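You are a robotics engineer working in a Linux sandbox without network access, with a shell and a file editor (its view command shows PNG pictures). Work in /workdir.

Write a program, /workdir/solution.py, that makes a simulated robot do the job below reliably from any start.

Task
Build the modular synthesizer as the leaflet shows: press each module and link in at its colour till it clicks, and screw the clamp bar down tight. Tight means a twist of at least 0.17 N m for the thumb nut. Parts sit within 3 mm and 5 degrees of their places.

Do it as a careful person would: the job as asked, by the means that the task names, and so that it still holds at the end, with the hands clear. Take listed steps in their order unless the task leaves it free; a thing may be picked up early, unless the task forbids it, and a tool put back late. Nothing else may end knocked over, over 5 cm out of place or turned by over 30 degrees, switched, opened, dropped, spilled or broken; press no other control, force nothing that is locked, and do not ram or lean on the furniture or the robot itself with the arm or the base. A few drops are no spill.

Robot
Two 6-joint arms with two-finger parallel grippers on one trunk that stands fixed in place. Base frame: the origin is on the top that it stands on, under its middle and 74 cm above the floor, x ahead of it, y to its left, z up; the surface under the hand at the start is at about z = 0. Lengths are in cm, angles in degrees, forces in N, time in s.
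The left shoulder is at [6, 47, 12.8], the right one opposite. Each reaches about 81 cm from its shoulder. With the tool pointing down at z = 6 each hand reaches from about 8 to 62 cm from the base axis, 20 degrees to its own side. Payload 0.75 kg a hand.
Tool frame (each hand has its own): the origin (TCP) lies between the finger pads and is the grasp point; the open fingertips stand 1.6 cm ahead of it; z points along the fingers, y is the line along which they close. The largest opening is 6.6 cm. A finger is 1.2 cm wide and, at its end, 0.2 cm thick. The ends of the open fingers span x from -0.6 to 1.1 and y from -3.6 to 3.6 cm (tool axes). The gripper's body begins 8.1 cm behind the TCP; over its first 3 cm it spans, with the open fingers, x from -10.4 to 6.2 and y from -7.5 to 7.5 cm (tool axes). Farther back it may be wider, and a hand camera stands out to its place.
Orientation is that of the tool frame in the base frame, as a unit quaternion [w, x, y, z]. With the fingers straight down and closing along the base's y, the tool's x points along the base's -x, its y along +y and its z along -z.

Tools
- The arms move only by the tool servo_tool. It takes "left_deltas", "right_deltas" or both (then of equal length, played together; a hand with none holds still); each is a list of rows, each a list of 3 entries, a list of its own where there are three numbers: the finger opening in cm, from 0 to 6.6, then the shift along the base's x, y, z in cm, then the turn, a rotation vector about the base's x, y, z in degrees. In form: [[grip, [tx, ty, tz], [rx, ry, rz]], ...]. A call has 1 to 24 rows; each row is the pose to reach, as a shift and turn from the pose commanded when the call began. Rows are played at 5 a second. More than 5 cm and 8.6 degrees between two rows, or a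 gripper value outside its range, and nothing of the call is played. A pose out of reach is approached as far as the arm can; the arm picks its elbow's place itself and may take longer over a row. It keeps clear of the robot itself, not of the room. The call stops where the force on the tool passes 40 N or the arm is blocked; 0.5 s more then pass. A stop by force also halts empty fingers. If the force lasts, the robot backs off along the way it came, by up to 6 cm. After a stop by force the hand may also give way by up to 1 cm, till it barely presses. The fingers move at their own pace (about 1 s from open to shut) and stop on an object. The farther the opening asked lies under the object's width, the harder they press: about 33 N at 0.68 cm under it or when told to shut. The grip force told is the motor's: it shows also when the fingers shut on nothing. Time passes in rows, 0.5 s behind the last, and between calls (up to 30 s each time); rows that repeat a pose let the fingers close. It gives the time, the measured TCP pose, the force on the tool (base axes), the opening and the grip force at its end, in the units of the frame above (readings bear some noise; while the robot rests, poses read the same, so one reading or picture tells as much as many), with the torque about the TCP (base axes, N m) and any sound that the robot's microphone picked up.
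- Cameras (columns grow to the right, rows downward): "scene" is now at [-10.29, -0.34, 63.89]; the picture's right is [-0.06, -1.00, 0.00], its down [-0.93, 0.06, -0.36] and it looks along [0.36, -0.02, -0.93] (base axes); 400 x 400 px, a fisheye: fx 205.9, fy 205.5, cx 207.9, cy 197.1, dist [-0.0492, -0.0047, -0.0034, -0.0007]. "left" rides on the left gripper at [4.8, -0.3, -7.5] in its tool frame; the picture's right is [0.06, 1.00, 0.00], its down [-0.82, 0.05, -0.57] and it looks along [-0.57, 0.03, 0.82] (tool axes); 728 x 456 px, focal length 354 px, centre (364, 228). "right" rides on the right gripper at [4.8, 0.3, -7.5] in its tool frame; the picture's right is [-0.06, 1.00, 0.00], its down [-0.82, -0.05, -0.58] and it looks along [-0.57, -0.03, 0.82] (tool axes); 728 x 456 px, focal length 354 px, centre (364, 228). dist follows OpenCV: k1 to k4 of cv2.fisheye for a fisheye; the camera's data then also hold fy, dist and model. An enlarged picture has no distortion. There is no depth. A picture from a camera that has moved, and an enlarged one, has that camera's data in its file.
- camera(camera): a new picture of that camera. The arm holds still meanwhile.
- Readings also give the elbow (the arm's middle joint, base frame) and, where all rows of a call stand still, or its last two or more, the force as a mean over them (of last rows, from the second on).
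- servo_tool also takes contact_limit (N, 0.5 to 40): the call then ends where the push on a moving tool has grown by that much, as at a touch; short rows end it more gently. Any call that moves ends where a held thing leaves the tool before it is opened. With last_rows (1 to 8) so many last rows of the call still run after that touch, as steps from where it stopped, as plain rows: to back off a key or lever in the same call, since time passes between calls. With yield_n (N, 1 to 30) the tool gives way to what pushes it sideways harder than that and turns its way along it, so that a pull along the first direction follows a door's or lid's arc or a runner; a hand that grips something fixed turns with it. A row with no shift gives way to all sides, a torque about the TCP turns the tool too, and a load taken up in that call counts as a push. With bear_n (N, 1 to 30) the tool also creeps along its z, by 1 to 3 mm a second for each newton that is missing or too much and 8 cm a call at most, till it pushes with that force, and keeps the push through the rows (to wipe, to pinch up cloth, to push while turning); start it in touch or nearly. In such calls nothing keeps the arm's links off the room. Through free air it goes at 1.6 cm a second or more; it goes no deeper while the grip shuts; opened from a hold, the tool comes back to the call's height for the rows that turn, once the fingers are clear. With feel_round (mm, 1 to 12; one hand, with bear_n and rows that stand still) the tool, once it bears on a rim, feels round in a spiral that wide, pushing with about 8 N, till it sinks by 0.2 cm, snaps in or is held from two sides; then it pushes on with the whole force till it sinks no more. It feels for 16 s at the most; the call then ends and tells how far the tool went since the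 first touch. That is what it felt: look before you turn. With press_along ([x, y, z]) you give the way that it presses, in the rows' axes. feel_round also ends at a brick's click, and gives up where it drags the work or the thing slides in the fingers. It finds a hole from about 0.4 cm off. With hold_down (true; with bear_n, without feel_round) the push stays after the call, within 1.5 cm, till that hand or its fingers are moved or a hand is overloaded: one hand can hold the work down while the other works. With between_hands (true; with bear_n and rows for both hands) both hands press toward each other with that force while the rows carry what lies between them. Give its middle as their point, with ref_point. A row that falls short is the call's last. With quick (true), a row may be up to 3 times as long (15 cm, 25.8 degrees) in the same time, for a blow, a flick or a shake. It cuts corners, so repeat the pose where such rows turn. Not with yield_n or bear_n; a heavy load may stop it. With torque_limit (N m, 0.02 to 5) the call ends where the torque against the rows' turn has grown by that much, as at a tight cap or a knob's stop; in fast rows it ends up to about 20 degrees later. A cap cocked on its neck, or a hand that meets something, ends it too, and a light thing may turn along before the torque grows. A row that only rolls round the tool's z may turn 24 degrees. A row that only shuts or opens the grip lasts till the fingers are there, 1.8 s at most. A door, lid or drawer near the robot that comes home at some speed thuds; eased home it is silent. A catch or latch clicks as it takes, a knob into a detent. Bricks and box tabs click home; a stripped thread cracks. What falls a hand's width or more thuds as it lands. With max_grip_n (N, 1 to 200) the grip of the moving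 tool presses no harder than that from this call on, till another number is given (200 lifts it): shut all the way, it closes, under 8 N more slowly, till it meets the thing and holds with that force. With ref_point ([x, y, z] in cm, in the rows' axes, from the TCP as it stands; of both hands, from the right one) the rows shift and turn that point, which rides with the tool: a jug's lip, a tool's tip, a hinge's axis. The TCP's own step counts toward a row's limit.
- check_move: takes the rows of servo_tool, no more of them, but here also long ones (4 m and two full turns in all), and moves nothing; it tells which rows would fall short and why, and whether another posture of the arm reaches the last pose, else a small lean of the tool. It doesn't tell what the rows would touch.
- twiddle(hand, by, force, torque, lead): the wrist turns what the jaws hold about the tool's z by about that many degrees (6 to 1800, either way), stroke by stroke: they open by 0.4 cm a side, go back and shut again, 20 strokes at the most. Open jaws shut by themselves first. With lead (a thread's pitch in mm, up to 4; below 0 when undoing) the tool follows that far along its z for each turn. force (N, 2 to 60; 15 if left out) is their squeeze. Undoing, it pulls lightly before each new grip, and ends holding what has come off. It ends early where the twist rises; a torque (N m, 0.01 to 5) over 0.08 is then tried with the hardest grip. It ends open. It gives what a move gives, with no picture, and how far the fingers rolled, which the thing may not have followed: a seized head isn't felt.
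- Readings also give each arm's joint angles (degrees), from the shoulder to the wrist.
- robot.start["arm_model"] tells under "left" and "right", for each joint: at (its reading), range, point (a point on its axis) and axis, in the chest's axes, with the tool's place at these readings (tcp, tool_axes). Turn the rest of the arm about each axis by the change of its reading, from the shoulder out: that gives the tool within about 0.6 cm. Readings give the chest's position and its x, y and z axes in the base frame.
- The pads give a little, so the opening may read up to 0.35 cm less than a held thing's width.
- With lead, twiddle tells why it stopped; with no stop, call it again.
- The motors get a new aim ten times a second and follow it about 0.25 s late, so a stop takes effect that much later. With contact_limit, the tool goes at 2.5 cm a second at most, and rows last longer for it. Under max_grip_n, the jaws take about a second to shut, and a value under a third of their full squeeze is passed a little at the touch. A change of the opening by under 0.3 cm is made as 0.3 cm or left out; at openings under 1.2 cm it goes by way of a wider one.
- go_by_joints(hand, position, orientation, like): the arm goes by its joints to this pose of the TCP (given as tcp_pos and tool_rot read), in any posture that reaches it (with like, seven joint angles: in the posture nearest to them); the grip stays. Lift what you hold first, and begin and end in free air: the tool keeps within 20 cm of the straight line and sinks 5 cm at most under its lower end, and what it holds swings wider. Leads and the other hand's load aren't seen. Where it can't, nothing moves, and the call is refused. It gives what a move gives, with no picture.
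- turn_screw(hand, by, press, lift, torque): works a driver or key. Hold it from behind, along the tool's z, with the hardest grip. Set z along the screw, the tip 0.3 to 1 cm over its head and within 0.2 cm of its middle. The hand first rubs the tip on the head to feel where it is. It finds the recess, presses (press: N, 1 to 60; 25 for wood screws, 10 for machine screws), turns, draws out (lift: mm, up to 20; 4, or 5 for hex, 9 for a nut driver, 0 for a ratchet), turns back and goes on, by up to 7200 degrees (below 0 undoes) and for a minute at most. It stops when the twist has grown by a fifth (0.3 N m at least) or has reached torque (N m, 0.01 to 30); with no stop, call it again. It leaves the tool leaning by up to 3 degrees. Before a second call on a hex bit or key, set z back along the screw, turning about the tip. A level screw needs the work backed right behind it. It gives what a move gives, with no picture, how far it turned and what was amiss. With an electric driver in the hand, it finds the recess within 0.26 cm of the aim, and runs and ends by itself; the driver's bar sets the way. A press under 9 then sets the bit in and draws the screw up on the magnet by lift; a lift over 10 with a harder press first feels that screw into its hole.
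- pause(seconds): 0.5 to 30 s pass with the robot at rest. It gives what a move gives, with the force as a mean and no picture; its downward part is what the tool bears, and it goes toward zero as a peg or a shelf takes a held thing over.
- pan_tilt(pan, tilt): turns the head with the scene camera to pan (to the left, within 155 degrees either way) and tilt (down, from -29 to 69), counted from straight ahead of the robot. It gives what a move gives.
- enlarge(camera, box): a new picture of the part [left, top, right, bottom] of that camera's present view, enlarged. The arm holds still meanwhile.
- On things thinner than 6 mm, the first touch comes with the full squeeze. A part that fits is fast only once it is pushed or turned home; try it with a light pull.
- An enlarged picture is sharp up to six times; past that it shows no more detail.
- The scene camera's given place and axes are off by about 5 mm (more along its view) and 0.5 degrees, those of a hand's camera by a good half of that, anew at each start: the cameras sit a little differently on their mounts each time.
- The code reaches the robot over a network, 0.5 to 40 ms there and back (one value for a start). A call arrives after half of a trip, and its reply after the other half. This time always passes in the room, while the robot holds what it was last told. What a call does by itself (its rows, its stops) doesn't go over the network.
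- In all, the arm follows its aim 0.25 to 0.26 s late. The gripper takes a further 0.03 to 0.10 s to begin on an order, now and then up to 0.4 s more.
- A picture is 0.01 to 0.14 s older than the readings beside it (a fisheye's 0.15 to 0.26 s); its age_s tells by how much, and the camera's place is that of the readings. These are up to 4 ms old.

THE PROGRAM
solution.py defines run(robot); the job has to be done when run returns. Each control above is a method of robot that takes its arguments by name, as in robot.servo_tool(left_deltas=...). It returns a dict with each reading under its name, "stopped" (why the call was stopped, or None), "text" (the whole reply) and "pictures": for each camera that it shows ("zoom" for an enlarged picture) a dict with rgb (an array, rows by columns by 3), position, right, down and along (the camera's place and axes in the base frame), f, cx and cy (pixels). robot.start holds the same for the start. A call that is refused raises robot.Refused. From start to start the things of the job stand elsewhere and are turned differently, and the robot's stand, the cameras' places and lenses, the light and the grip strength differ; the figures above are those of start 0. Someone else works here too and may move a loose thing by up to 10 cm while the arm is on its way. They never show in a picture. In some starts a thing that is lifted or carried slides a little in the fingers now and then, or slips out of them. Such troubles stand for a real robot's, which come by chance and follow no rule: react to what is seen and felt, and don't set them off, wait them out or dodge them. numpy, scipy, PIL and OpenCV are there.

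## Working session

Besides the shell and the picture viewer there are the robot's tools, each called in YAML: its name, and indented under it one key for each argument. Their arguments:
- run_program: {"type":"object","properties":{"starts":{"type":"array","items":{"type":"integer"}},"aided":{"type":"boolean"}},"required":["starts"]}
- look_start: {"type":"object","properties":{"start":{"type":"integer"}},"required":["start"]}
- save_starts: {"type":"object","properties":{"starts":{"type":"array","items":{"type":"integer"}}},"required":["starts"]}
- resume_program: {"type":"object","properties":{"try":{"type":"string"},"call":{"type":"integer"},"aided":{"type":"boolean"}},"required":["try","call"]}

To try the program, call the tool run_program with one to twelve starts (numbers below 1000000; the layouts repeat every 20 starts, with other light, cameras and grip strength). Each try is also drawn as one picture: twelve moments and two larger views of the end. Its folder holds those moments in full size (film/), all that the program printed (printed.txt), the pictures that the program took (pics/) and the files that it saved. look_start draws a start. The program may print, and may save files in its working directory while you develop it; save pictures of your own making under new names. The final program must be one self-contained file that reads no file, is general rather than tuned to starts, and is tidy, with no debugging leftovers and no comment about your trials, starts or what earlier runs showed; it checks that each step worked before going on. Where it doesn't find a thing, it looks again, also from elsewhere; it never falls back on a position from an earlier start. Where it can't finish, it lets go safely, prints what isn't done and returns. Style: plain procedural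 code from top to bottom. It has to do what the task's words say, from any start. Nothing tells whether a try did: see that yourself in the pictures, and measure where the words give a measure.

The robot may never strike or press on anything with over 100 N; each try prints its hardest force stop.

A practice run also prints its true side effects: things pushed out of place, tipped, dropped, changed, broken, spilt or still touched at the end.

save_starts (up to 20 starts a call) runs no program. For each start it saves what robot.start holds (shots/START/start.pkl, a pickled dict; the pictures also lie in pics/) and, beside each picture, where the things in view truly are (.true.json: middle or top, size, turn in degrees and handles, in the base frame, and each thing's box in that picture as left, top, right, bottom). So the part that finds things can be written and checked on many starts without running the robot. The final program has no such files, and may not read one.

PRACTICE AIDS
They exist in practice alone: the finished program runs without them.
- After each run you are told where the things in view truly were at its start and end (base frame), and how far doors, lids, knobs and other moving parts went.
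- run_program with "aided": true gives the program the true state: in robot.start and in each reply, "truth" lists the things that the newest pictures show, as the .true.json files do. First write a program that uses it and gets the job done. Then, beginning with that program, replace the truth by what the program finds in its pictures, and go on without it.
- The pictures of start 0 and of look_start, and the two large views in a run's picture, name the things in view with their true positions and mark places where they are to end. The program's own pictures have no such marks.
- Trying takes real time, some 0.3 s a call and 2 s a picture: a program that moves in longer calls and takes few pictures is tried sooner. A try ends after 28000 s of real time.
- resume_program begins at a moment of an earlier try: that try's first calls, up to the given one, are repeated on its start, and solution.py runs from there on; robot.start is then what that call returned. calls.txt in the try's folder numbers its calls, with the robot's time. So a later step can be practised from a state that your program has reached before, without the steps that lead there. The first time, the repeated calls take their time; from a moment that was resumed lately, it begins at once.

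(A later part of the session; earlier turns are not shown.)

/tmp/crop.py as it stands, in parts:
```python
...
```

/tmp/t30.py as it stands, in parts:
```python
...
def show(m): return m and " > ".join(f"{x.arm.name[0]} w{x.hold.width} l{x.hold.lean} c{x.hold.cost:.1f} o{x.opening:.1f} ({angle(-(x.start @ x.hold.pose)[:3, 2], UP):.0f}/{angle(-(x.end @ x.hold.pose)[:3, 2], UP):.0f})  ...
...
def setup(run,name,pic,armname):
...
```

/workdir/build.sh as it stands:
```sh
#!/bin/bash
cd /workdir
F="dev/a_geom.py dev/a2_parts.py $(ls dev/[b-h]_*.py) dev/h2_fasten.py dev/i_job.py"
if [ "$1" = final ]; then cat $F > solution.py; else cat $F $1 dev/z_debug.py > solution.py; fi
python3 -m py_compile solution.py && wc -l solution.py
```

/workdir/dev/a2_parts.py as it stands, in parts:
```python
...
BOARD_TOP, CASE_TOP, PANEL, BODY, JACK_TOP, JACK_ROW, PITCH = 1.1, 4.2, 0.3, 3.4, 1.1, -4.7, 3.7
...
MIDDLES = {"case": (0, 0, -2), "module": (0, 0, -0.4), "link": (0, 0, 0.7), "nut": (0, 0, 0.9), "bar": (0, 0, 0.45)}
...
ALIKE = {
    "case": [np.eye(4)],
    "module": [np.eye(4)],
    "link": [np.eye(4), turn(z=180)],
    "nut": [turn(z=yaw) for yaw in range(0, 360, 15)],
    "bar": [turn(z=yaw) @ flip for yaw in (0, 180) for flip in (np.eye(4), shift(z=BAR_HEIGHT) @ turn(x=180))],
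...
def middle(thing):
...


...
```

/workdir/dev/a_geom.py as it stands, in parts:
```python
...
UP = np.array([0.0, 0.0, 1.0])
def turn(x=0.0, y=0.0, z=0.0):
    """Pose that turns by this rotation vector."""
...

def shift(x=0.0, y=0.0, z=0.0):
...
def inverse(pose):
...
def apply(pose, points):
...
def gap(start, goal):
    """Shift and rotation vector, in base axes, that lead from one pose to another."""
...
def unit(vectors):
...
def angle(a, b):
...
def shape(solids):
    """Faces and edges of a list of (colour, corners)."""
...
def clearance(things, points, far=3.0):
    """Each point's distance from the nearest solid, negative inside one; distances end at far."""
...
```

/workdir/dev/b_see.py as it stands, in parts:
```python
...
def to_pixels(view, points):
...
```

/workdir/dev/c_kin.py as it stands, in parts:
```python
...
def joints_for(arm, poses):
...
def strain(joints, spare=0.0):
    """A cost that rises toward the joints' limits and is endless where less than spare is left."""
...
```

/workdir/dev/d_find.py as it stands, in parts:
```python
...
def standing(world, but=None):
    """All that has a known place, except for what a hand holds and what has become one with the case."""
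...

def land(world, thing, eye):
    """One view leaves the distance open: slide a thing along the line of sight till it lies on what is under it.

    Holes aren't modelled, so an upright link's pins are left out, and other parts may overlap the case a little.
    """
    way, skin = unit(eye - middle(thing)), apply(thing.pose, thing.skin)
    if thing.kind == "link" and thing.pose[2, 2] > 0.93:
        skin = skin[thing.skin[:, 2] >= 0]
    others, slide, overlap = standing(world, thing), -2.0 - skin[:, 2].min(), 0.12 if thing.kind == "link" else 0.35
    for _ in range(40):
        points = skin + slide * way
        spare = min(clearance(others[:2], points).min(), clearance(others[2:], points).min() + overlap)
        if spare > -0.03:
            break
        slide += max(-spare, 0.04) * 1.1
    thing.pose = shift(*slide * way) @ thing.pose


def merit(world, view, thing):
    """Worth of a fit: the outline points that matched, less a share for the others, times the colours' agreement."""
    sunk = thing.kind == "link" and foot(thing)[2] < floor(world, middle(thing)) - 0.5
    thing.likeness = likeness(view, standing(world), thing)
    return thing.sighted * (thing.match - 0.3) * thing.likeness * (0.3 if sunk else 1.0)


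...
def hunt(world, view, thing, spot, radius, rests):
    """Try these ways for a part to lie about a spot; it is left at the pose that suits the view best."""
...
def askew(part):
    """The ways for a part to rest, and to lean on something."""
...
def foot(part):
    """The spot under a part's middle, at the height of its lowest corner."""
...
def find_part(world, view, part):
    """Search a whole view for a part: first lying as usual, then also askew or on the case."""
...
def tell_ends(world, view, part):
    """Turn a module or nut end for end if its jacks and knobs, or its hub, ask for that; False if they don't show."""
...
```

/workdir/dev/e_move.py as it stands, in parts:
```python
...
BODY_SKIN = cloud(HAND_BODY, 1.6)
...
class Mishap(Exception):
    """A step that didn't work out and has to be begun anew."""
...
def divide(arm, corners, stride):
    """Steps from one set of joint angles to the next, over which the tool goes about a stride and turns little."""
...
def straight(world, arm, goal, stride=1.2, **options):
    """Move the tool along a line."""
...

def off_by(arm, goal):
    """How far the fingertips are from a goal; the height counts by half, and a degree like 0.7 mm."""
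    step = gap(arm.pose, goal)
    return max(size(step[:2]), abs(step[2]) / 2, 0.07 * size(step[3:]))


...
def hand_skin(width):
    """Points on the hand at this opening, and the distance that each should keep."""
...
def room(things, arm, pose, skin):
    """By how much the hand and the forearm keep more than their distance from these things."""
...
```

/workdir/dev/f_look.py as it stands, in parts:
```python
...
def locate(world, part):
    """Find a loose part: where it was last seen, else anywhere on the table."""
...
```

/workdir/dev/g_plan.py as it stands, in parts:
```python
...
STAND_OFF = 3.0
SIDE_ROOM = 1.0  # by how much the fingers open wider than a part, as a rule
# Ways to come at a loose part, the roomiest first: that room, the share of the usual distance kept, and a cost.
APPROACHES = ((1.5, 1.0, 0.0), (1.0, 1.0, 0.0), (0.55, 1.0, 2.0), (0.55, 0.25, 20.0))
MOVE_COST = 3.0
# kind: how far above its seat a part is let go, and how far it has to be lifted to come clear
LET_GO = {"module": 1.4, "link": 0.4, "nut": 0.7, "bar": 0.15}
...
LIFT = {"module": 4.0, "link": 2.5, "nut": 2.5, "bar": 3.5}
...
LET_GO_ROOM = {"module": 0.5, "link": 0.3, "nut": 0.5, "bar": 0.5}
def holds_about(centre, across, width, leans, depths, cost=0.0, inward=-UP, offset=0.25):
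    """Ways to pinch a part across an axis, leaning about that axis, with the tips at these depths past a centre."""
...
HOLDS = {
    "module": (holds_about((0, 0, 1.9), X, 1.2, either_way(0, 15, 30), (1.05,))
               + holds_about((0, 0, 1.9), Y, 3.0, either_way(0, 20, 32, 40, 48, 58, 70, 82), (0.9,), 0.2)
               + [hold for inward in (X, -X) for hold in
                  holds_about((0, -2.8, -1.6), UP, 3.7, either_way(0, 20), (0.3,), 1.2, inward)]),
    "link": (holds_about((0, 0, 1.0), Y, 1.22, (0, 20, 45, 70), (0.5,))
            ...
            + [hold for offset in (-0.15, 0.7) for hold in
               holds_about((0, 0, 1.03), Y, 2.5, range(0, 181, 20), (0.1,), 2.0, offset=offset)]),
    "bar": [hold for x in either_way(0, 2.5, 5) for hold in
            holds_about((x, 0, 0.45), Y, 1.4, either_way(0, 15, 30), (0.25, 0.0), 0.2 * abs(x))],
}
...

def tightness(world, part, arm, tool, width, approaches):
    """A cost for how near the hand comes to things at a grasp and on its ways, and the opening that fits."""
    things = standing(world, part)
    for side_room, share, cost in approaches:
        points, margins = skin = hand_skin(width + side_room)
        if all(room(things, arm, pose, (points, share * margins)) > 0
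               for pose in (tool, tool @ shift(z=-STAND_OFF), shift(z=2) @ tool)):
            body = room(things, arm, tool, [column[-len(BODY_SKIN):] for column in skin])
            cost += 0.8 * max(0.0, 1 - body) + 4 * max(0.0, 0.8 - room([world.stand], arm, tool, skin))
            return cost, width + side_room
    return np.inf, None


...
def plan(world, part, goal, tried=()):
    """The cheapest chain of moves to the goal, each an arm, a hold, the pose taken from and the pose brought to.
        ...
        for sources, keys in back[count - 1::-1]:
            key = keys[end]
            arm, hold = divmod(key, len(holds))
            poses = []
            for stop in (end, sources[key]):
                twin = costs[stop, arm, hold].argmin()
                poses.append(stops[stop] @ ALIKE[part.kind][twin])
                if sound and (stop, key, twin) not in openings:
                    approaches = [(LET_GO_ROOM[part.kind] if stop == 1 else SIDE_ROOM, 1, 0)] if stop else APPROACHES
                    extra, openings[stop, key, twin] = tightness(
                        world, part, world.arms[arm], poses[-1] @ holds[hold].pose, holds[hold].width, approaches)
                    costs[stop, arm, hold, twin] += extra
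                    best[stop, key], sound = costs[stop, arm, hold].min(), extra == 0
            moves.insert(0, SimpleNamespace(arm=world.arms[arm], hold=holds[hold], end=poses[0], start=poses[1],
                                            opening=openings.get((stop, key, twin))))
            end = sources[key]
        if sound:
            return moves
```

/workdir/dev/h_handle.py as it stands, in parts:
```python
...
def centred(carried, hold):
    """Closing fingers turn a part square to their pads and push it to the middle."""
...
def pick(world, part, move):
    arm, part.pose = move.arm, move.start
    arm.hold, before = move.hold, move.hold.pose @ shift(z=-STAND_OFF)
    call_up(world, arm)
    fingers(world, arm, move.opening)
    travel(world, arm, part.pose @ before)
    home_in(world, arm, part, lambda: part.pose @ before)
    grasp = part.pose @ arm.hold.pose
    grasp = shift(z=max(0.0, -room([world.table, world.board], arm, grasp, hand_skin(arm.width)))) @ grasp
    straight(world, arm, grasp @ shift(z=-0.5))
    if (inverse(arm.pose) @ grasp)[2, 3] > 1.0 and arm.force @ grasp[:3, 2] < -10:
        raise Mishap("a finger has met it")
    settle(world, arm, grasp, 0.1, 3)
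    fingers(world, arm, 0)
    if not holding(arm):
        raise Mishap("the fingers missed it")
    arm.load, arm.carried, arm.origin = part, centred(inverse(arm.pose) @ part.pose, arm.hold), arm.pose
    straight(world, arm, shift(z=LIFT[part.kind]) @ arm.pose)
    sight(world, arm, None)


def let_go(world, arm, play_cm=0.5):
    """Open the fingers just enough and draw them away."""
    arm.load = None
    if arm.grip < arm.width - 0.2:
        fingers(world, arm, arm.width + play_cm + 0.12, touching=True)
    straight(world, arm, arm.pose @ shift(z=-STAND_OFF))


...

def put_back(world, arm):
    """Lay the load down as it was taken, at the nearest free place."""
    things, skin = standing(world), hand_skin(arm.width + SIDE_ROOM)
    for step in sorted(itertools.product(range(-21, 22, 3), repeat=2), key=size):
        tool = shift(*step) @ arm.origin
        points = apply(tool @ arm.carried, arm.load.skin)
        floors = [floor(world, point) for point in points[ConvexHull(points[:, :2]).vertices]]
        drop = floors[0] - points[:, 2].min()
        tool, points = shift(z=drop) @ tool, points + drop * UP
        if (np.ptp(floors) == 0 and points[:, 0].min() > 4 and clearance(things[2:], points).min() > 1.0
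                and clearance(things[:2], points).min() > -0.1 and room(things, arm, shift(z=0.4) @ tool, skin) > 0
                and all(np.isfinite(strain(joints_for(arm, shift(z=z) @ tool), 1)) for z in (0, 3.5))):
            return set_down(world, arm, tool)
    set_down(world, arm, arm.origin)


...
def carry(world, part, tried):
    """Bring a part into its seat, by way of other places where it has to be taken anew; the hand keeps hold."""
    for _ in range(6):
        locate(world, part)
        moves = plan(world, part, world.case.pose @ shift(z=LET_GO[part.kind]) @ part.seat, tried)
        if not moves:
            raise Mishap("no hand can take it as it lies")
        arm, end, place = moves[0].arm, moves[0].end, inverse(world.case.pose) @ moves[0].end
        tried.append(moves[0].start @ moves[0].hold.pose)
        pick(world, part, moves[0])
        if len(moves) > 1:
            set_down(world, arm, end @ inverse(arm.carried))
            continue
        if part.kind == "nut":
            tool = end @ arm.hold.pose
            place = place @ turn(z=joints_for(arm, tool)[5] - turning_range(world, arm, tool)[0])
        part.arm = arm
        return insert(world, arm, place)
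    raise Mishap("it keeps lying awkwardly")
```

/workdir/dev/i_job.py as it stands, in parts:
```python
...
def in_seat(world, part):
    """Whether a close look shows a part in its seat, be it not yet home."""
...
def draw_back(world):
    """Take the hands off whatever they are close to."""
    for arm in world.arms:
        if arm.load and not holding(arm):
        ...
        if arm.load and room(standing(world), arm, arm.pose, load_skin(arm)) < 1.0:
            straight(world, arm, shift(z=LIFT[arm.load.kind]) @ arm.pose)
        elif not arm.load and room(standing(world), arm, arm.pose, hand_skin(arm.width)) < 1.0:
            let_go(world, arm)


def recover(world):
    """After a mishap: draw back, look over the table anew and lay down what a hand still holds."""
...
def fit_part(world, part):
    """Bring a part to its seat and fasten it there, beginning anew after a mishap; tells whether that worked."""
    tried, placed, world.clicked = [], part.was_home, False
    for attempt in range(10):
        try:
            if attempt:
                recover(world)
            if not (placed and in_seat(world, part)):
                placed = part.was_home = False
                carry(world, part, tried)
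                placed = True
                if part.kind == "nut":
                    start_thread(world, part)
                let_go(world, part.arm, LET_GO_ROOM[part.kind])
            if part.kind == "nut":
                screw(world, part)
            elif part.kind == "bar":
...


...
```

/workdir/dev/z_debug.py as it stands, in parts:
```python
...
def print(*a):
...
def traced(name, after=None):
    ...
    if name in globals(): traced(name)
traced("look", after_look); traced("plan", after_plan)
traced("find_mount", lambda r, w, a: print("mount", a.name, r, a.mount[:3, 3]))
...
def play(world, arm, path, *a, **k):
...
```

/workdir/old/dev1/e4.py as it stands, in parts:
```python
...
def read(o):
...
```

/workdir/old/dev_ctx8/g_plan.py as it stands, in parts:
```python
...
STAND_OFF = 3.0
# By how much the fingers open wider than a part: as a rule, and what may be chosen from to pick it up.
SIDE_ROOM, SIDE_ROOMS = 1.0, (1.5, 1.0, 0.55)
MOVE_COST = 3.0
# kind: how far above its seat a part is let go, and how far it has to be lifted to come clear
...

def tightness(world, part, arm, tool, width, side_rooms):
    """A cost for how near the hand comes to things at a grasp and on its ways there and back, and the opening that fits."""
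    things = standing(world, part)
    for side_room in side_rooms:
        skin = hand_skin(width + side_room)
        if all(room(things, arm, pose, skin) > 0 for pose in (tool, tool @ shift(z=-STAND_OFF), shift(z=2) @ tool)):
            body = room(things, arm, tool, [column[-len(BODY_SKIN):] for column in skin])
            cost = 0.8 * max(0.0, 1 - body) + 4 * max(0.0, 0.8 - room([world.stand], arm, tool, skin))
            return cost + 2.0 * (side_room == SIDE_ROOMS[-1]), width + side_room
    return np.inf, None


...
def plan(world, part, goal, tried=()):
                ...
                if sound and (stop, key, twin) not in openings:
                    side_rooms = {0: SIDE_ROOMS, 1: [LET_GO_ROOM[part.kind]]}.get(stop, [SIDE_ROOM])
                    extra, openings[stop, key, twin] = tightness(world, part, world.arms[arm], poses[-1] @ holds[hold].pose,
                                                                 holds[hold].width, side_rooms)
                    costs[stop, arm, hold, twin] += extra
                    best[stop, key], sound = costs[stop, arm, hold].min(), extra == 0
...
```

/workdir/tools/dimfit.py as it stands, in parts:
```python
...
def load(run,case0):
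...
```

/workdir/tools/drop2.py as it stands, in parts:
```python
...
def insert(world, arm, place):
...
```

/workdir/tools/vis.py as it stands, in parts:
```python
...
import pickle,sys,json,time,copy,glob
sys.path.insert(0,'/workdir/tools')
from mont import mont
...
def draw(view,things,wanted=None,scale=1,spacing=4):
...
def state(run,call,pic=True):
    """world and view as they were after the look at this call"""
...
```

View /workdir/view/a.png

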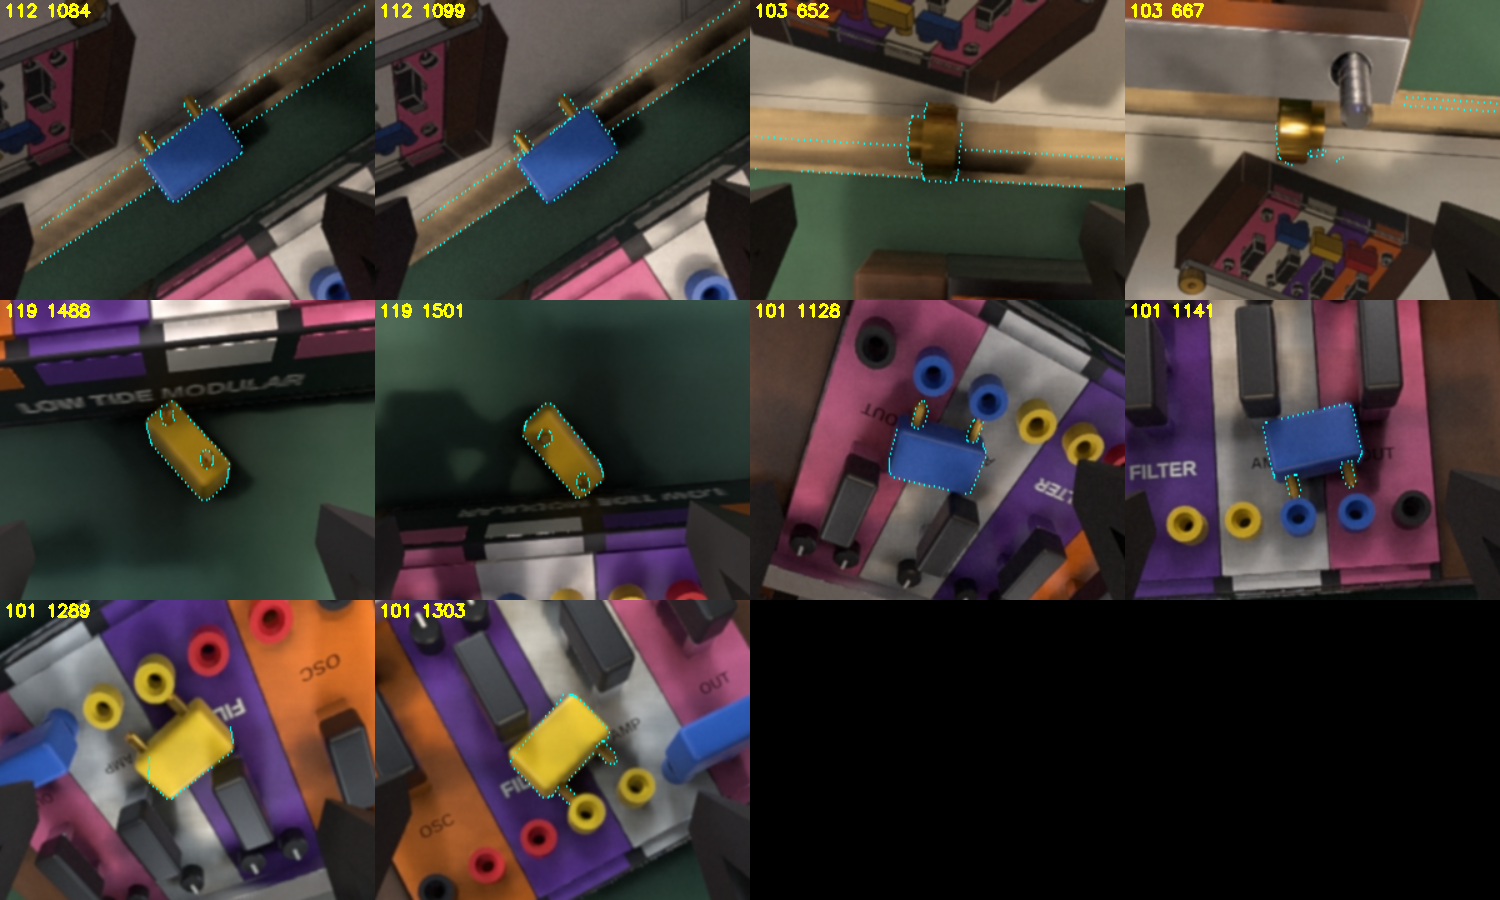

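```bash
cd /workdir && grep -n "" runs/034_start106/log.txt | sed -n '/fit_part  yellow/,$p' | sed 's/look \(left\|right\) err \[[^]]*\]/look \1/' | cut -c1-170 | sed -n '18,75p'
```

```text
417:[1267 1579s]     plan l w3.0 l48 (43/48) from [28.2  19.77  1.7 ] t91 to [28.84  2.42  6.83]
418:[1267 1579s]     pick  yellow link 
419:[1270 1583s]       look left | case 23/0.30; yellow link 46/1.00
420:[1273 1585s]       look left | case 27/0.37; yellow link 45/1.00
421:[1278 1590s]       look left | case 34/0.32; red link 26/0.92; yellow link 36/1.00 | carried [-0.11  0.   -0.09 -0.69  0.74 -0.18] w 2.88 like 0.96
422:[1278 1590s]     insert  left 
423:[1281 1596s]       look left | case 607/0.73; yellow link 37/0.84 | carried [-0.01  0.    0.03 -0.73  3.13 -0.15] w 2.88 like 0.88
424:[1282 1598s]       settle left [-0.01  0.16 -0.17  0.18 -0.13  0.03] [ 0.2 -1.2  3.3]
425:[1282 1598s]       DROP yellow link [30.12  2.6   8.69] (-0.30122921909287426, np.float64(1.1472274069317783))
426:[1284 1601s]       MISHAP test drop
427:[1284 1601s]     MISHAP test drop
428:[1284 1601s]   yellow link: test drop
429:[1284 1601s]   recover 
430:[1284 1601s]     survey 
431:[1293 1609s]     find yellow link True (array([23.86, 54.22,  3.81]), 7, '')
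432:[1293 1609s]   carry  yellow link 
433:[1293 1609s]     locate  yellow link
434:[1293 1609s]       inspect  yellow link
435:[1296 1615s]         look left | yellow link 44/0.23
436:[1296 1615s]         hunt yellow link 4 [23.76 52.87  4.95] tilt 2 54/0.37/0.93
437:[1299 1620s]         look left | yellow link 49/0.14
438:[1299 1620s]         hunt yellow link -6 [24.46 55.22  4.38] tilt 84 70/0.19/0.89
439:[1299 1620s]       survey  
440:[1307 1626s]       find yellow link True (array([30.82,  4.32,  7.79]), 87, '')
441:[1307 1626s]       inspect  yellow link
442:[1311 1636s]         look left | case 467/0.85; yellow link 54/0.30
443:[1311 1636s]         hunt yellow link 7 [30.37  4.13  6.52] tilt 89 51/0.47/0.79
444:[1314 1643s]         look left | case 785/0.71; yellow link 65/0.38
445:[1314 1643s]         hunt yellow link 16 [30.98  4.38  7.51] tilt 91 61/0.66/0.91
446:[1314 1643s]         hunt left thumb nut 3 [31.59  3.11  6.28] tilt 88 35/0.43/0.97
447:[1314 1643s]     plan l w3.0 l58 (43/58) from [31.55  4.78  7.52] t91 to [28.7   2.42  6.83]
448:[1314 1643s]     pick  yellow link 
449:[1318 1651s]       look left | case 688/0.70; yellow link 78/0.71
450:[1321 1654s]       look left | case 748/0.71; yellow link 73/0.66
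451:[1324 1656s]       look left | case 737/0.69; yellow link 69/0.68
452:[1329 1661s]       look left | case 548/0.69; yellow link 57/0.60 | carried [-0.19 -0.    0.17 -0.35  3.19  0.57] w 2.88 like 0.94
453:[1329 1661s]     insert  left 
454:[1333 1670s]       look left | case 476/0.64; yellow link 62/0.60 | carried [-0.25 -0.03  0.28 -0.24  4.09  0.23] w 2.88 like 0.91
455:[1335 1671s]       look left | case 712/0.70; yellow link 62/0.56 | carried [-0.25 -0.02  0.28 -0.47  4.31  0.39] w 2.88 like 0.90
456:[1337 1673s]       look left | case 824/0.61; yellow link 59/0.59 | carried [-0.24 -0.05  0.26 -0.79  4.29  0.73] w 2.88 like 0.92
457:[1338 1673s]       HEAD yellow link [0. 0.] 0/0.00 case 411/0.76
458:[1344 1679s]       LOWER yellow link -0.12 [-0.05 -0.09] F 2.9
459:[1345 1679s]       look left | case 789/0.65; yellow link 42/0.83 | carried [-0.24 -0.06  0.25 -0.42  4.26 -0.04] w 2.88 like 0.93
460:[1345 1679s]       LOOKSIN yellow link True 0.11 d1 tilt 1 [-0.11 -0.1  -0.15] 42/0.83/0.93 case 789/0.65
461:[1347 1683s]   press  yellow link
462:[1353 1696s]     look left | case 489/0.88; yellow link 39/0.59
463:[1356 1698s]     look left | case 506/0.85; yellow link 36/0.72
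464:[1357 1698s]     look left | case 501/0.86; yellow link 36/0.72
465:[1366 1707s]     LOWER None -0.77 [-0.1   0.04] F 2.0
466:[1368 1709s]     MISHAP it didn't click
467:[1368 1709s]   yellow link: it didn't click
468:[1368 1709s]   recover 
469:[1368 1709s]     survey 
470:[1377 1718s]   in_seat  yellow link
471:[1382 1728s]     look left | case 509/0.75; yellow link 41/0.61
472:[1382 1728s]   press  yellow link
473:[1387 1738s]     look left | case 636/0.70; yellow link 29/0.34
474:[1390 1740s]     look left | case 663/0.71; yellow link 23/0.52
```

```bash
cd /workdir && grep -n "" runs/034_start106/log.txt | sed -n '475,500p' | sed 's/look \(left\|right\) err \[[^]]*\]/look \1/' | cut -c1-170; cat > /tmp/crops.py <<'EOF'
import sys,cv2,numpy as np
sys.path.insert(0,'/workdir/tools')
from crop import raw
run=sys.argv[1]; box=list(map(int,sys.argv[2].split(','))); ims=[]
for c in sys.argv[3:]:
    for f in (f'/workdir/runs/{run}/L{int(c):04d}.jpg',):
        im=cv2.imread(f)[box[1]:box[3],box[0]:box[2]]; im=cv2.resize(im,None,fx=370/im.shape[1],fy=370/im.shape[1],interpolation=cv2.INTER_CUBIC); cv2.putText(im,c,(4,16),0,0.55,(0,255,255),2); ims.append(im)
while len(ims)%4: ims.append(ims[0]*0)
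cv2.imwrite('/workdir/view/a.png',np.vstack([np.hstack(ims[k:k+4]) for k in range(0,len(ims),4)]))
EOF
python3 /tmp/crops.py 034_start106 234,40,494,240 1314 1324 1329 1337 1345 1357 1382 1390
```

```text
475:[1391 1740s]     look left | case 662/0.70; yellow link 25/0.48
476:[1397 1747s]     settle left [-0.13  0.05 -0.1   0.33  0.07  0.01] [ 4.  -9.   0.8]
477:[1404 1753s]     LOWER None -1.07 [0.21 0.02] F 3.1
478:[1405 1754s]     MISHAP it didn't click
479:[1405 1754s]   yellow link: it didn't click
480:[1405 1754s]   recover 
481:[1405 1754s]     survey 
482:[1414 1762s]   in_seat  yellow link
483:[1419 1773s]     look left | case 516/0.73; yellow link 41/0.59
484:[1419 1773s]   press  yellow link
485:[1424 1783s]     look left | case 621/0.73; yellow link 56/0.55
486:[1426 1784s]     look left | case 657/0.71; yellow link 27/0.37
487:[1427 1784s]     look left | case 657/0.70; yellow link 27/0.41
488:[1436 1793s]     LOWER None -0.87 [-0.11 -0.06] F 3.6
489:[1438 1796s]     MISHAP it didn't click
490:[1438 1796s]   yellow link: it didn't click
491:[1438 1796s]   recover 
492:[1438 1796s]     survey 
493:[1447 1804s]   in_seat  yellow link
494:[1452 1814s]     look left | case 485/0.80; yellow link 47/0.57
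495:[1452 1814s]   press  yellow link
496:[1457 1824s]     look left | case 645/0.69; yellow link 28/0.36
497:[1459 1825s]     look left | case 664/0.70; yellow link 26/0.38
498:[1460 1825s]     look left | case 665/0.72; yellow link 25/0.44
499:[1471 1836s]     LOWER None -0.88 [-0.03  0.07] F 3.9
500:[1473 1839s]     MISHAP it didn't click
```

View /workdir/view/a.png

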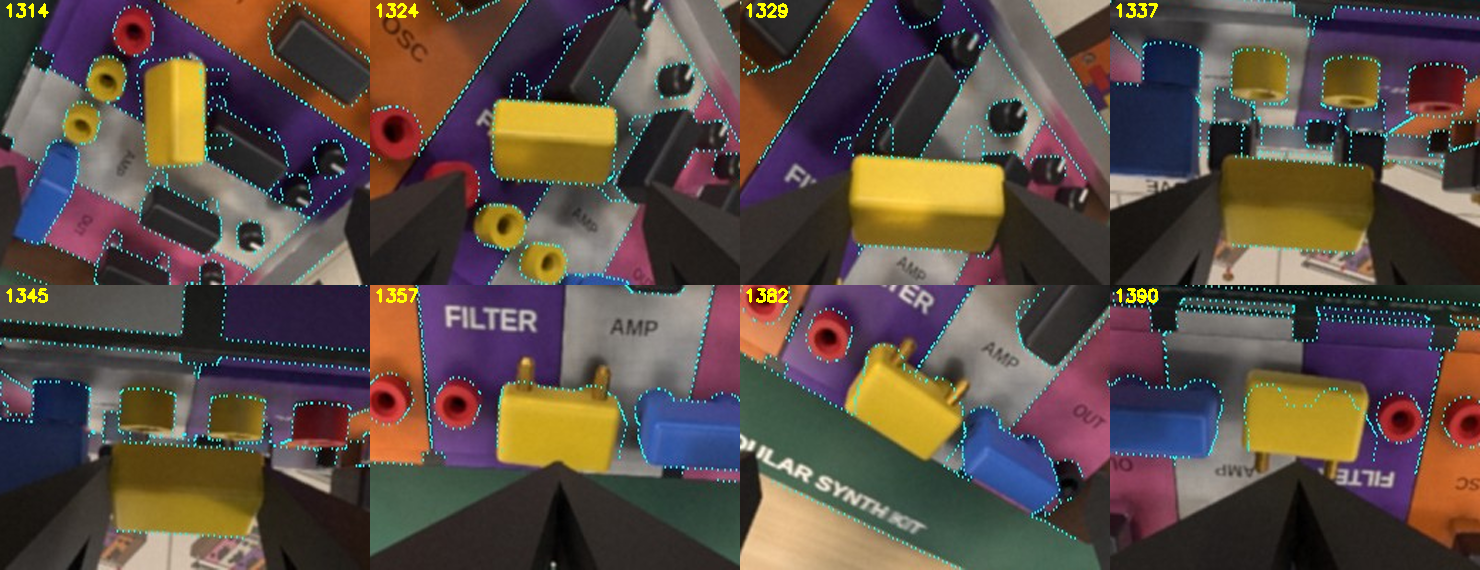

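```bash
cd /workdir && cp old/dev_ctx8/g_plan.py /tmp/g8.py; python3 - <<'EOF'
def sub(f,old,new):
    s=open(f).read(); assert s.count(old)==1,(f,old); open(f,'w').write(s.replace(old,new))
f='dev/g_plan.py'
# back to the plain side rooms
sub(f,'''SIDE_ROOM = 1.0  # by how much the fingers open wider than a part, as a rule
# Ways to come at a loose part, the roomiest first: that room, the share of the usual distance kept, and a cost.
APPROACHES = ((1.5, 1.0, 0.0), (1.0, 1.0, 0.0), (0.55, 1.0, 2.0), (0.55, 0.25, 20.0))
''','''# By how much the fingers open wider than a part: as a rule, and what may be chosen from to pick it up.
SIDE_ROOM, SIDE_ROOMS = 1.0, (1.5, 1.0, 0.55)
''')
sub(f,'''def tightness(world, part, arm, tool, width, approaches):''','''def tightness(world, part, arm, tool, width, side_rooms):''')
sub(f,'''    for side_room, share, cost in approaches:
        points, margins = skin = hand_skin(width + side_room)
        if all(room(things, arm, pose, (points, share * margins)) > 0
               for pose in (tool, tool @ shift(z=-STAND_OFF), shift(z=2) @ tool)):
            body = room(things, arm, tool, [column[-len(BODY_SKIN):] for column in skin])
            cost += 0.8 * max(0.0, 1 - body) + 4 * max(0.0, 0.8 - room([world.stand], arm, tool, skin))
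            return cost, width + side_room
''','''    for side_room in side_rooms:
        skin = hand_skin(width + side_room)
        if all(room(things, arm, pose, skin) > 0 for pose in (tool, tool @ shift(z=-STAND_OFF), shift(z=2) @ tool)):
            body = room(things, arm, tool, [column[-len(BODY_SKIN):] for column in skin])
            cost = 0.8 * max(0.0, 1 - body) + 4 * max(0.0, 0.8 - room([world.stand], arm, tool, skin))
            return cost + 2.0 * (side_room == SIDE_ROOMS[-1]), width + side_room
''')
sub(f,'''                    approaches = [(LET_GO_ROOM[part.kind] if stop == 1 else SIDE_ROOM, 1, 0)] if stop else APPROACHES
                    extra, openings[stop, key, twin] = tightness(
                        world, part, world.arms[arm], poses[-1] @ holds[hold].pose, holds[hold].width, approaches)
''','''                    side_rooms = {0: SIDE_ROOMS, 1: [LET_GO_ROOM[part.kind]]}.get(stop, [SIDE_ROOM])
                    extra, openings[stop, key, twin] = tightness(
                        world, part, world.arms[arm], poses[-1] @ holds[hold].pose, holds[hold].width, side_rooms)
''')
sub(f,'''            moves.insert(0, SimpleNamespace(arm=world.arms[arm], hold=holds[hold], end=poses[0], start=poses[1],
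                                            opening=openings.get((stop, key, twin))))
''','''            moves.insert(0, SimpleNamespace(arm=world.arms[arm], hold=holds[hold], end=poses[0], start=poses[1],
                                            opening=openings.get((stop, key, twin)), skew=np.eye(4)))
''')
sub(f,'''               holds_about((0, 0, 1.03), Y, 2.5, range(0, 181, 20), (0.1,), 2.0, offset=offset)]),
''','''               holds_about((0, 0, 1.03), Y, 2.5, range(0, 181, 20), (0.1,), 2.0, offset=offset)]
            + holds_about((0, 0, 0.78), UP, 1.55, (0,), (0.45, 0.15), 1.5, Y)),
''')
open(f,'a').write('''

def tight_move(world, part, seed):
    """For a part in a tight spot: of many grasps that are somewhat askew, the one that leaves the most room."""
    dice, things, best = np.random.default_rng(seed), standing(world, part), (-0.3, None)
    for _ in range(8000):
        arm, hold, twin = (choice[dice.integers(len(choice))]
                           for choice in (world.arms, HOLDS[part.kind], ALIKE[part.kind]))
        slide, roll, lean, yaw = dice.uniform(-1, 1, 4) * (0.4, 14, 180 if part.kind in ("link", "nut") else 10, 14)
        skew = shift(0.25, 0, 1.3) @ turn(y=lean) @ turn(roll, 0, yaw) @ shift(slide - 0.25, 0, -1.3)
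        tool, cost = part.pose @ twin @ hold.pose @ skew, (hold.cost + abs(slide) + np.hypot(roll, yaw) / 10) / 15
        steps = np.array([tool, tool @ shift(z=-STAND_OFF), shift(z=LIFT[part.kind]) @ tool])
        if tool[2, 2] < -0.5 and 0.25 - cost > best[0] and np.isfinite(strain(joints_for(arm, steps), 3)).all():
            points, margins = hand_skin(hold.width + 0.7)
            spare = min(room(things, arm, step, (points, margins / 3)) for step in steps)
            if spare > -0.1 and min(spare, 0.25) - cost > best[0]:
                move = SimpleNamespace(arm=arm, hold=hold, start=part.pose @ twin, opening=hold.width + 0.7, skew=skew)
                best = (min(spare, 0.25) - cost, move)
    if not best[1]:
        raise Mishap("no hand can take it as it lies")
    return best[1]
''')

f='dev/d_find.py'
s=open(f).read(); a=s.index('def land('); b=s.index('def merit(')
open(f,'w').write(s[:a]+'''def land(world, thing, eye):
    """One view leaves the distance open: slide a thing along the line of sight till it lies on what is under it.

    Holes aren't modelled, so pins and studs may overlap what they stick in; on the case it lies clear if it can.
    """
    way, skin = unit(eye - middle(thing)), apply(thing.pose, thing.skin)
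    body = skin[thing.skin[:, 2] >= 0] if thing.kind == "link" else skin
    ground, others, slide = [world.table, world.board], standing(world, thing)[3:], -2.0 - body[:, 2].min()
    for _ in range(40):
        spare = min(clearance(ground, body + slide * way).min(), clearance(others, body + slide * way).min() + 0.35)
        if spare > -0.03:
            break
        slide += max(-spare, 0.04) * 1.1
    if body[:, 2].min() + slide * way[2] > CASE_TOP:
        slides = slide + np.arange(0, 1.8, 0.06)
        slide = slides[np.argmax([clearance(others, skin + step * way).min() > -0.04 for step in slides])]
    thing.pose = shift(*slide * way) @ thing.pose


'''+s[b:])

f='dev/e_move.py'
sub(f,'''def off_by(arm, goal):''','''def withdraw(world, arm, goal):
    """Draw the hand up along a line; at the end of its reach, by raising the shoulder."""
    try:
        straight(world, arm, goal)
    except Mishap:
        play(world, arm, divide(arm, [arm.aim, arm.aim - (0, 3.5, 0, 0, 0, 0)], 1.2))


def off_by(arm, goal):''')

f='dev/h_handle.py'
sub(f,'''    arm.hold, before = move.hold, move.hold.pose @ shift(z=-STAND_OFF)
''','''    arm.hold, before = move.hold, move.hold.pose @ move.skew @ shift(z=-STAND_OFF)
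''')
sub(f,'''    grasp = part.pose @ arm.hold.pose
''','''    grasp = part.pose @ move.hold.pose @ move.skew
''')
sub(f,'''    straight(world, arm, shift(z=LIFT[part.kind]) @ arm.pose)
''','''    withdraw(world, arm, shift(z=LIFT[part.kind]) @ arm.pose)
''')
sub(f,'''    straight(world, arm, arm.pose @ shift(z=-STAND_OFF))
''','''    withdraw(world, arm, arm.pose @ shift(z=-STAND_OFF))
''')
sub(f,'''def put_back(world, arm):
    """Lay the load down as it was taken, at the nearest free place."""
    things, skin = standing(world), hand_skin(arm.width + SIDE_ROOM)
    for step in sorted(itertools.product(range(-21, 22, 3), repeat=2), key=size):
''','''def put_back(world, arm):
    """Lay the load down as it was taken, at the nearest free place; small parts get more space."""
    things, skin = standing(world), hand_skin(arm.width + SIDE_ROOM)
    steps = sorted(itertools.product(range(-24, 25, 3), repeat=2), key=size)
    for space, step in itertools.product((4.5, 1.0) if arm.load.span < 6 else (1.0,), steps):
''')
sub(f,'''        if (np.ptp(floors) == 0 and points[:, 0].min() > 4 and clearance(things[2:], points).min() > 1.0
''','''        if (np.ptp(floors) == 0 and points[:, 0].min() > 4 and clearance(things[2:], points, 5.0).min() > space
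''')
sub(f,'''    """Bring a part into its seat, by way of other places where it has to be taken anew; the hand keeps hold."""
    for _ in range(6):
        locate(world, part)
        moves = plan(world, part, world.case.pose @ shift(z=LET_GO[part.kind]) @ part.seat, tried)
        if not moves:
            raise Mishap("no hand can take it as it lies")
''','''    """Bring a part into its seat, by way of other places where it has to be taken anew; the hand keeps hold.

    A part in a tight spot is first laid in the open, and so is a link on the case, where its pins may be hidden.
    """
    for _ in range(6):
        locate(world, part)
        moves = plan(world, part, world.case.pose @ shift(z=LET_GO[part.kind]) @ part.seat, tried)
        if not moves or (part.kind == "link" and middle(part)[2] > CASE_TOP):
            move = tight_move(world, part, part.mishaps)
            pick(world, part, move)
            put_back(world, move.arm)
            continue
''')

f='dev/i_job.py'
sub(f,'''            straight(world, arm, shift(z=LIFT[arm.load.kind]) @ arm.pose)
''','''            withdraw(world, arm, shift(z=LIFT[arm.load.kind]) @ arm.pose)
''')
sub(f,'''    """Bring a part to its seat and fasten it there, beginning anew after a mishap; tells whether that worked."""
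    tried, placed, world.clicked = [], part.was_home, False
    for attempt in range(10):
        try:
            if attempt:
                recover(world)
            if not (placed and in_seat(world, part)):
                placed = part.was_home = False
                carry(world, part, tried)
                placed = True
''','''    """Bring a part to its seat and fasten it there, beginning anew after a mishap; tells whether that worked.

    A part that seems to be in its seat is left there; a link only for so many attempts.
    """
    tried, patience, world.clicked = [], 3 * part.was_home, False
    for attempt in range(12):
        try:
            if attempt:
                recover(world)
            patience -= part.kind == "link"
            if not (patience > 0 and in_seat(world, part)):
                patience, part.was_home = 0, False
                carry(world, part, tried)
                patience = 3
''')
f='dev/z_debug.py'
sub(f,'''traced("look", after_look)''','''traced("tight_move", lambda m, w, p, s: print("TIGHT", m.arm.name, m.hold.width, m.hold.cost, "skew", gap(np.eye(4), m.skew), "lean", round(angle(-(m.start @ m.hold.pose @ m.skew)[:3, 2], UP)), middle(p)))
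traced("look", after_look)''')
EOF
cat > /tmp/t34.py <<'EOF'
exec(open('/tmp/t30.py').read())
import re
ims=[]
for arg in sys.argv[1:]:
    run,c,name=arg.split(':'); name=name.replace('_',' '); c=int(c)
    w,arm,v=state(run,c); p=[p for p in w.parts if p.name==name][0]
    hunt(w,v,p,foot(p),0.8,askew(p)); tell_ends(w,v,p)
    t=time.time(); m=plan(w,p,w.case.pose@shift(z=LET_GO[p.kind])@p.seat)
    print(run[4:],c,name,middle(p).round(1),'z',p.pose[:3,2].round(2),f"{p.sighted}/{p.match:.2f} {time.time()-t:.0f}s",show(m))
    t=time.time()
    try:
        m=tight_move(w,p,1); tool=m.start@m.hold.pose@m.skew; pts,mg=hand_skin(m.opening)
        print('    tight',m.arm.name,m.hold.width,m.hold.cost,'lean',round(angle(-tool[:3,2],UP)),'room',round(room(standing(w,p),m.arm,tool,(pts,0*mg)),2),'tip',apply(tool,(0.3,0,1.6))-middle(p),f'{time.time()-t:.0f}s')
        a=m.arm; a.hold=m.hold; a.pose=a.origin=tool; a.width=m.hold.width; a.load=p; a.carried=centred(inverse(tool)@p.pose,m.hold)
        set_down=lambda w,a,t: print('    down at',apply(t@a.carried,MIDDLES[p.kind]),t is a.origin)
        t=time.time(); put_back(w,a); print(f'    {time.time()-t:.0f}s'); a.load=None
    except Mishap as e: print('    none',f'{time.time()-t:.0f}s')
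    im=draw(v,standing(w),[p,w.board,w.leaflet]); u=to_pixels(v,middle(p)[None])[0].astype(int); x=np.clip(u[0]-150,0,728-300); y=np.clip(u[1]-120,0,456-240)
    im=cv2.resize(im[y:y+240,x:x+300],None,fx=1.25,fy=1.25); cv2.putText(im,f'{run[9:]} {c}',(4,16),0,0.55,(255,255,0),2); ims.append(im)
while len(ims)%4: ims.append(ims[0]*0)
cv2.imwrite('/workdir/view/a.png',np.vstack([np.hstack(ims[k:k+4]) for k in range(0,len(ims),4)])[...,::-1])
EOF
python3 /tmp/t34.py 034_start112:1084:blue_link 034_start103:652:left_thumb_nut 034_start119:1488:yellow_link 034_start101:1128:blue_link 034_start101:1289:yellow_link 034_start101:1303:yellow_link 034_start106:1311:yellow_link 034_start106:1314:yellow_link
```

```text
start112 1084 blue link [43.8 -1.3  1.6] z [-1.   -0.07  0.03] 55/0.82 2s None
    tight right 3.0 0.2 lean 11 room 0.2 tip [ 0.17  0.02 -0.15] 9s
    down at [ 37.83 -22.33   1.75] False
    0s
start103 652 left thumb nut [44.8  1.1  1.8] z [-0.02 -1.    0.05] 32/0.69 7s None
    none 6s
start119 1488 yellow link [31.8 -2.1  2.3] z [ 0.   -0.01 -1.  ] 72/0.89 6s None
    tight right 1.22 0.0 lean 23 room 0.33 tip [ 0.22 -0.29 -0.63] 0s
    down at [31.77 -8.09  2.22] False
    0s
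start101 1128 blue link [30.3 -0.7  6.3] z [0.98 0.19 0.02] 72/0.82 2s l w3.0 l130 c0.8 o4.0 (41/40) t89 to [28. 20.  2.] > l w3.0 l48 c0.5 o4.0 (42/48) t90 to [28. -1.  7.]
    tight left 3.0 0.8 lean 36 room 0.3 tip [ 0.22 -0.03  0.03] 13s
    down at [15.33  8.27  0.6 ] False
    0s
start101 1289 yellow link [30.2  3.4  6.5] z [ 0.99  0.14 -0.05] 70/0.53 5s l w3.0 l90 c0.8 o3.5 (20/0) t93 to [20. 16.  2.] > l w3.0 l48 c0.9 o4.0 (42/48) t90 to [28.  3.  7.]
    tight right 3.0 0.2 lean 11 room 0.27 tip [ 0.01  0.01 -0.25] 15s
    down at [15.21  3.46  0.7 ] False
    0s
start101 1303 yellow link [30.2  3.3  6.6] z [0.96 0.26 0.06] 72/0.62 5s l w3.0 l90 c0.8 o3.5 (23/0) t87 to [20. 16.  2.] > l w3.0 l48 c0.9 o4.0 (42/48) t90 to [28.  3.  7.]
    tight left 3.0 1.22 lean 29 room 0.3 tip [0.67 0.3  0.28] 10s
    down at [14.88  9.46  1.47] False
    0s
start106 1311 yellow link [30.4  4.   7.2] z [0.86 0.14 0.5 ] 41/0.49 0s l w3.0 l40 c0.9 o4.5 (20/40) t60 to [29.  2.  7.]
    tight left 3.0 0.2 lean 12 room 0.45 tip [ 0.34  0.09 -0.29] 0s
    down at [15.39  3.95  0.88] False
    0s
start106 1314 yellow link [31.1  3.1  5.7] z [ 0.85  0.52 -0.07] 46/0.50 7s None
    none 17s
```

```bash
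cd /workdir && python3 - <<'EOF'
def sub(f,old,new):
    s=open(f).read(); assert s.count(old)==1,(f,old); open(f,'w').write(s.replace(old,new))
sub('dev/g_plan.py','(hold.cost + abs(slide) + np.hypot(roll, yaw) / 10) / 15','(hold.cost + abs(slide) + np.hypot(roll, yaw) / 20) / 8')
sub('dev/d_find.py','.min() > -0.04 for step','.min() > -0.08 for step')
EOF
cat > /tmp/t35.py <<'EOF'
exec(open('/tmp/t30.py').read())
w,arm,v=state('034_start103',652); p=[p for p in w.parts if p.name=='left thumb nut'][0]
hunt(w,v,p,foot(p),0.8,askew(p)); tell_ends(w,v,p); print(middle(p),apply(inverse(w.board.pose),middle(p)),apply(inverse(w.case.pose),middle(p)))
def test(w,p):
  L=w.leaflet.pose
  for s in (0,0.3,0.6,1.0):
    w.leaflet.pose=L@shift(y=s)
    try:
        m=tight_move(w,p,1); tool=m.start@m.hold.pose@m.skew; pts,mg=hand_skin(m.opening)
        print(s,'    tight',m.arm.name,m.hold.width,m.hold.cost,'lean',round(angle(-tool[:3,2],UP)),{t.name:round(room([t],m.arm,tool,(pts,0*mg)),2) for t in (w.leaflet,w.case,w.board)},'tip',apply(tool,(0.3,0,1.6))-middle(p))
    except Mishap: print(s,'none')
test(w,p)
w,arm,v,p=setup('030_start117','left thumb nut','/workdir/runs/029_start117/pics/739_right.png','right')
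find_part(w,v,p); tell_ends(w,v,p); print(middle(p),p.pose[:3,2],apply(inverse(w.board.pose),middle(p)))
test(w,p)
EOF
python3 /tmp/t35.py
```

```text
[44.76  1.1   1.81] [-8.06 13.5   1.81] [-8.03 10.97 -3.52]
0 none
0.3 none
0.6     tight left 1.55 1.9500000000000002 lean 18 {'leaflet': np.float64(0.23), 'case': np.float64(0.84), 'board': np.float64(0.47)} tip [ 0.15  0.06 -0.14]
1.0     tight left 1.55 1.9500000000000002 lean 18 {'leaflet': np.float64(0.6), 'case': np.float64(0.84), 'board': np.float64(0.47)} tip [ 0.15  0.06 -0.14]
[43.78 -2.61  2.2 ] [-1.   -0.01  0.08] [-4.53 13.11  2.2 ]
0     tight right 2.5 2.0 lean 19 {'leaflet': np.float64(0.42), 'case': np.float64(0.19), 'board': np.float64(0.6)} tip [-0.03  0.03  0.  ]
0.3     tight right 2.5 0.2 lean 24 {'leaflet': np.float64(0.14), 'case': np.float64(0.34), 'board': np.float64(0.32)} tip [ 0.25  0.1  -0.21]
0.6     tight left 2.5 0.5 lean 18 {'leaflet': np.float64(0.37), 'case': np.float64(0.63), 'board': np.float64(0.54)} tip [ 0.33 -0.06 -0.27]
1.0     tight left 2.5 0.5 lean 18 {'leaflet': np.float64(0.74), 'case': np.float64(0.63), 'board': np.float64(0.54)} tip [ 0.33 -0.06 -0.27]
```

```bash
cd /workdir && python3 - <<'EOF'
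def sub(f,old,new):
    s=open(f).read(); assert s.count(old)==1,(f,old); open(f,'w').write(s.replace(old,new))
sub('dev/g_plan.py','''    """For a part in a tight spot: of many grasps that are somewhat askew, the one that leaves the most room."""
    dice, things, best = np.random.default_rng(seed), standing(world, part), (-0.3, None)
''','''    """For a part in a tight spot: of many grasps that are somewhat askew, the one that leaves the most room.

    The leaflet is taken to stand close behind the board; here it gets the benefit of the doubt.
    """
    leaflet = SimpleNamespace(shape=world.leaflet.shape, pose=world.leaflet.pose @ shift(y=0.6))
    things = [leaflet if thing is world.leaflet else thing for thing in standing(world, part)]
    dice, best = np.random.default_rng(seed), (-0.3, None)
''')
EOF
./build.sh tools/drop2.py; awk 'length>120' dev/[a-i]*.py; python3 /tmp/t34.py 034_start103:652:left_thumb_nut 034_start101:1303:yellow_link 034_start112:1084:blue_link
```

```text
2115 solution.py
start103 652 left thumb nut [44.8  1.1  1.8] z [-0.02 -1.    0.05] 32/0.69 8s None
    tight left 1.55 1.9500000000000002 lean 18 room -0.34 tip [ 0.15  0.06 -0.14] 7s
    down at [38.75 10.11  2.42] False
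    0s
start101 1303 yellow link [30.2  3.3  6.5] z [0.96 0.27 0.05] 69/0.64 6s l w3.0 l90 c0.8 o3.5 (24/0) t87 to [20. 16.  2.] > l w3.0 l48 c0.9 o4.0 (42/48) t90 to [28.  3.  7.]
    tight left 3.0 1.22 lean 29 room 0.26 tip [0.66 0.31 0.28] 14s
    down at [14.89  9.45  1.47] False
    0s
start112 1084 blue link [43.8 -1.3  1.6] z [-1.   -0.07  0.03] 55/0.82 2s None
    tight right 3.0 0.2 lean 11 room 0.2 tip [ 0.17  0.02 -0.15] 8s
    down at [ 37.83 -22.33   1.75] False
    0s
```

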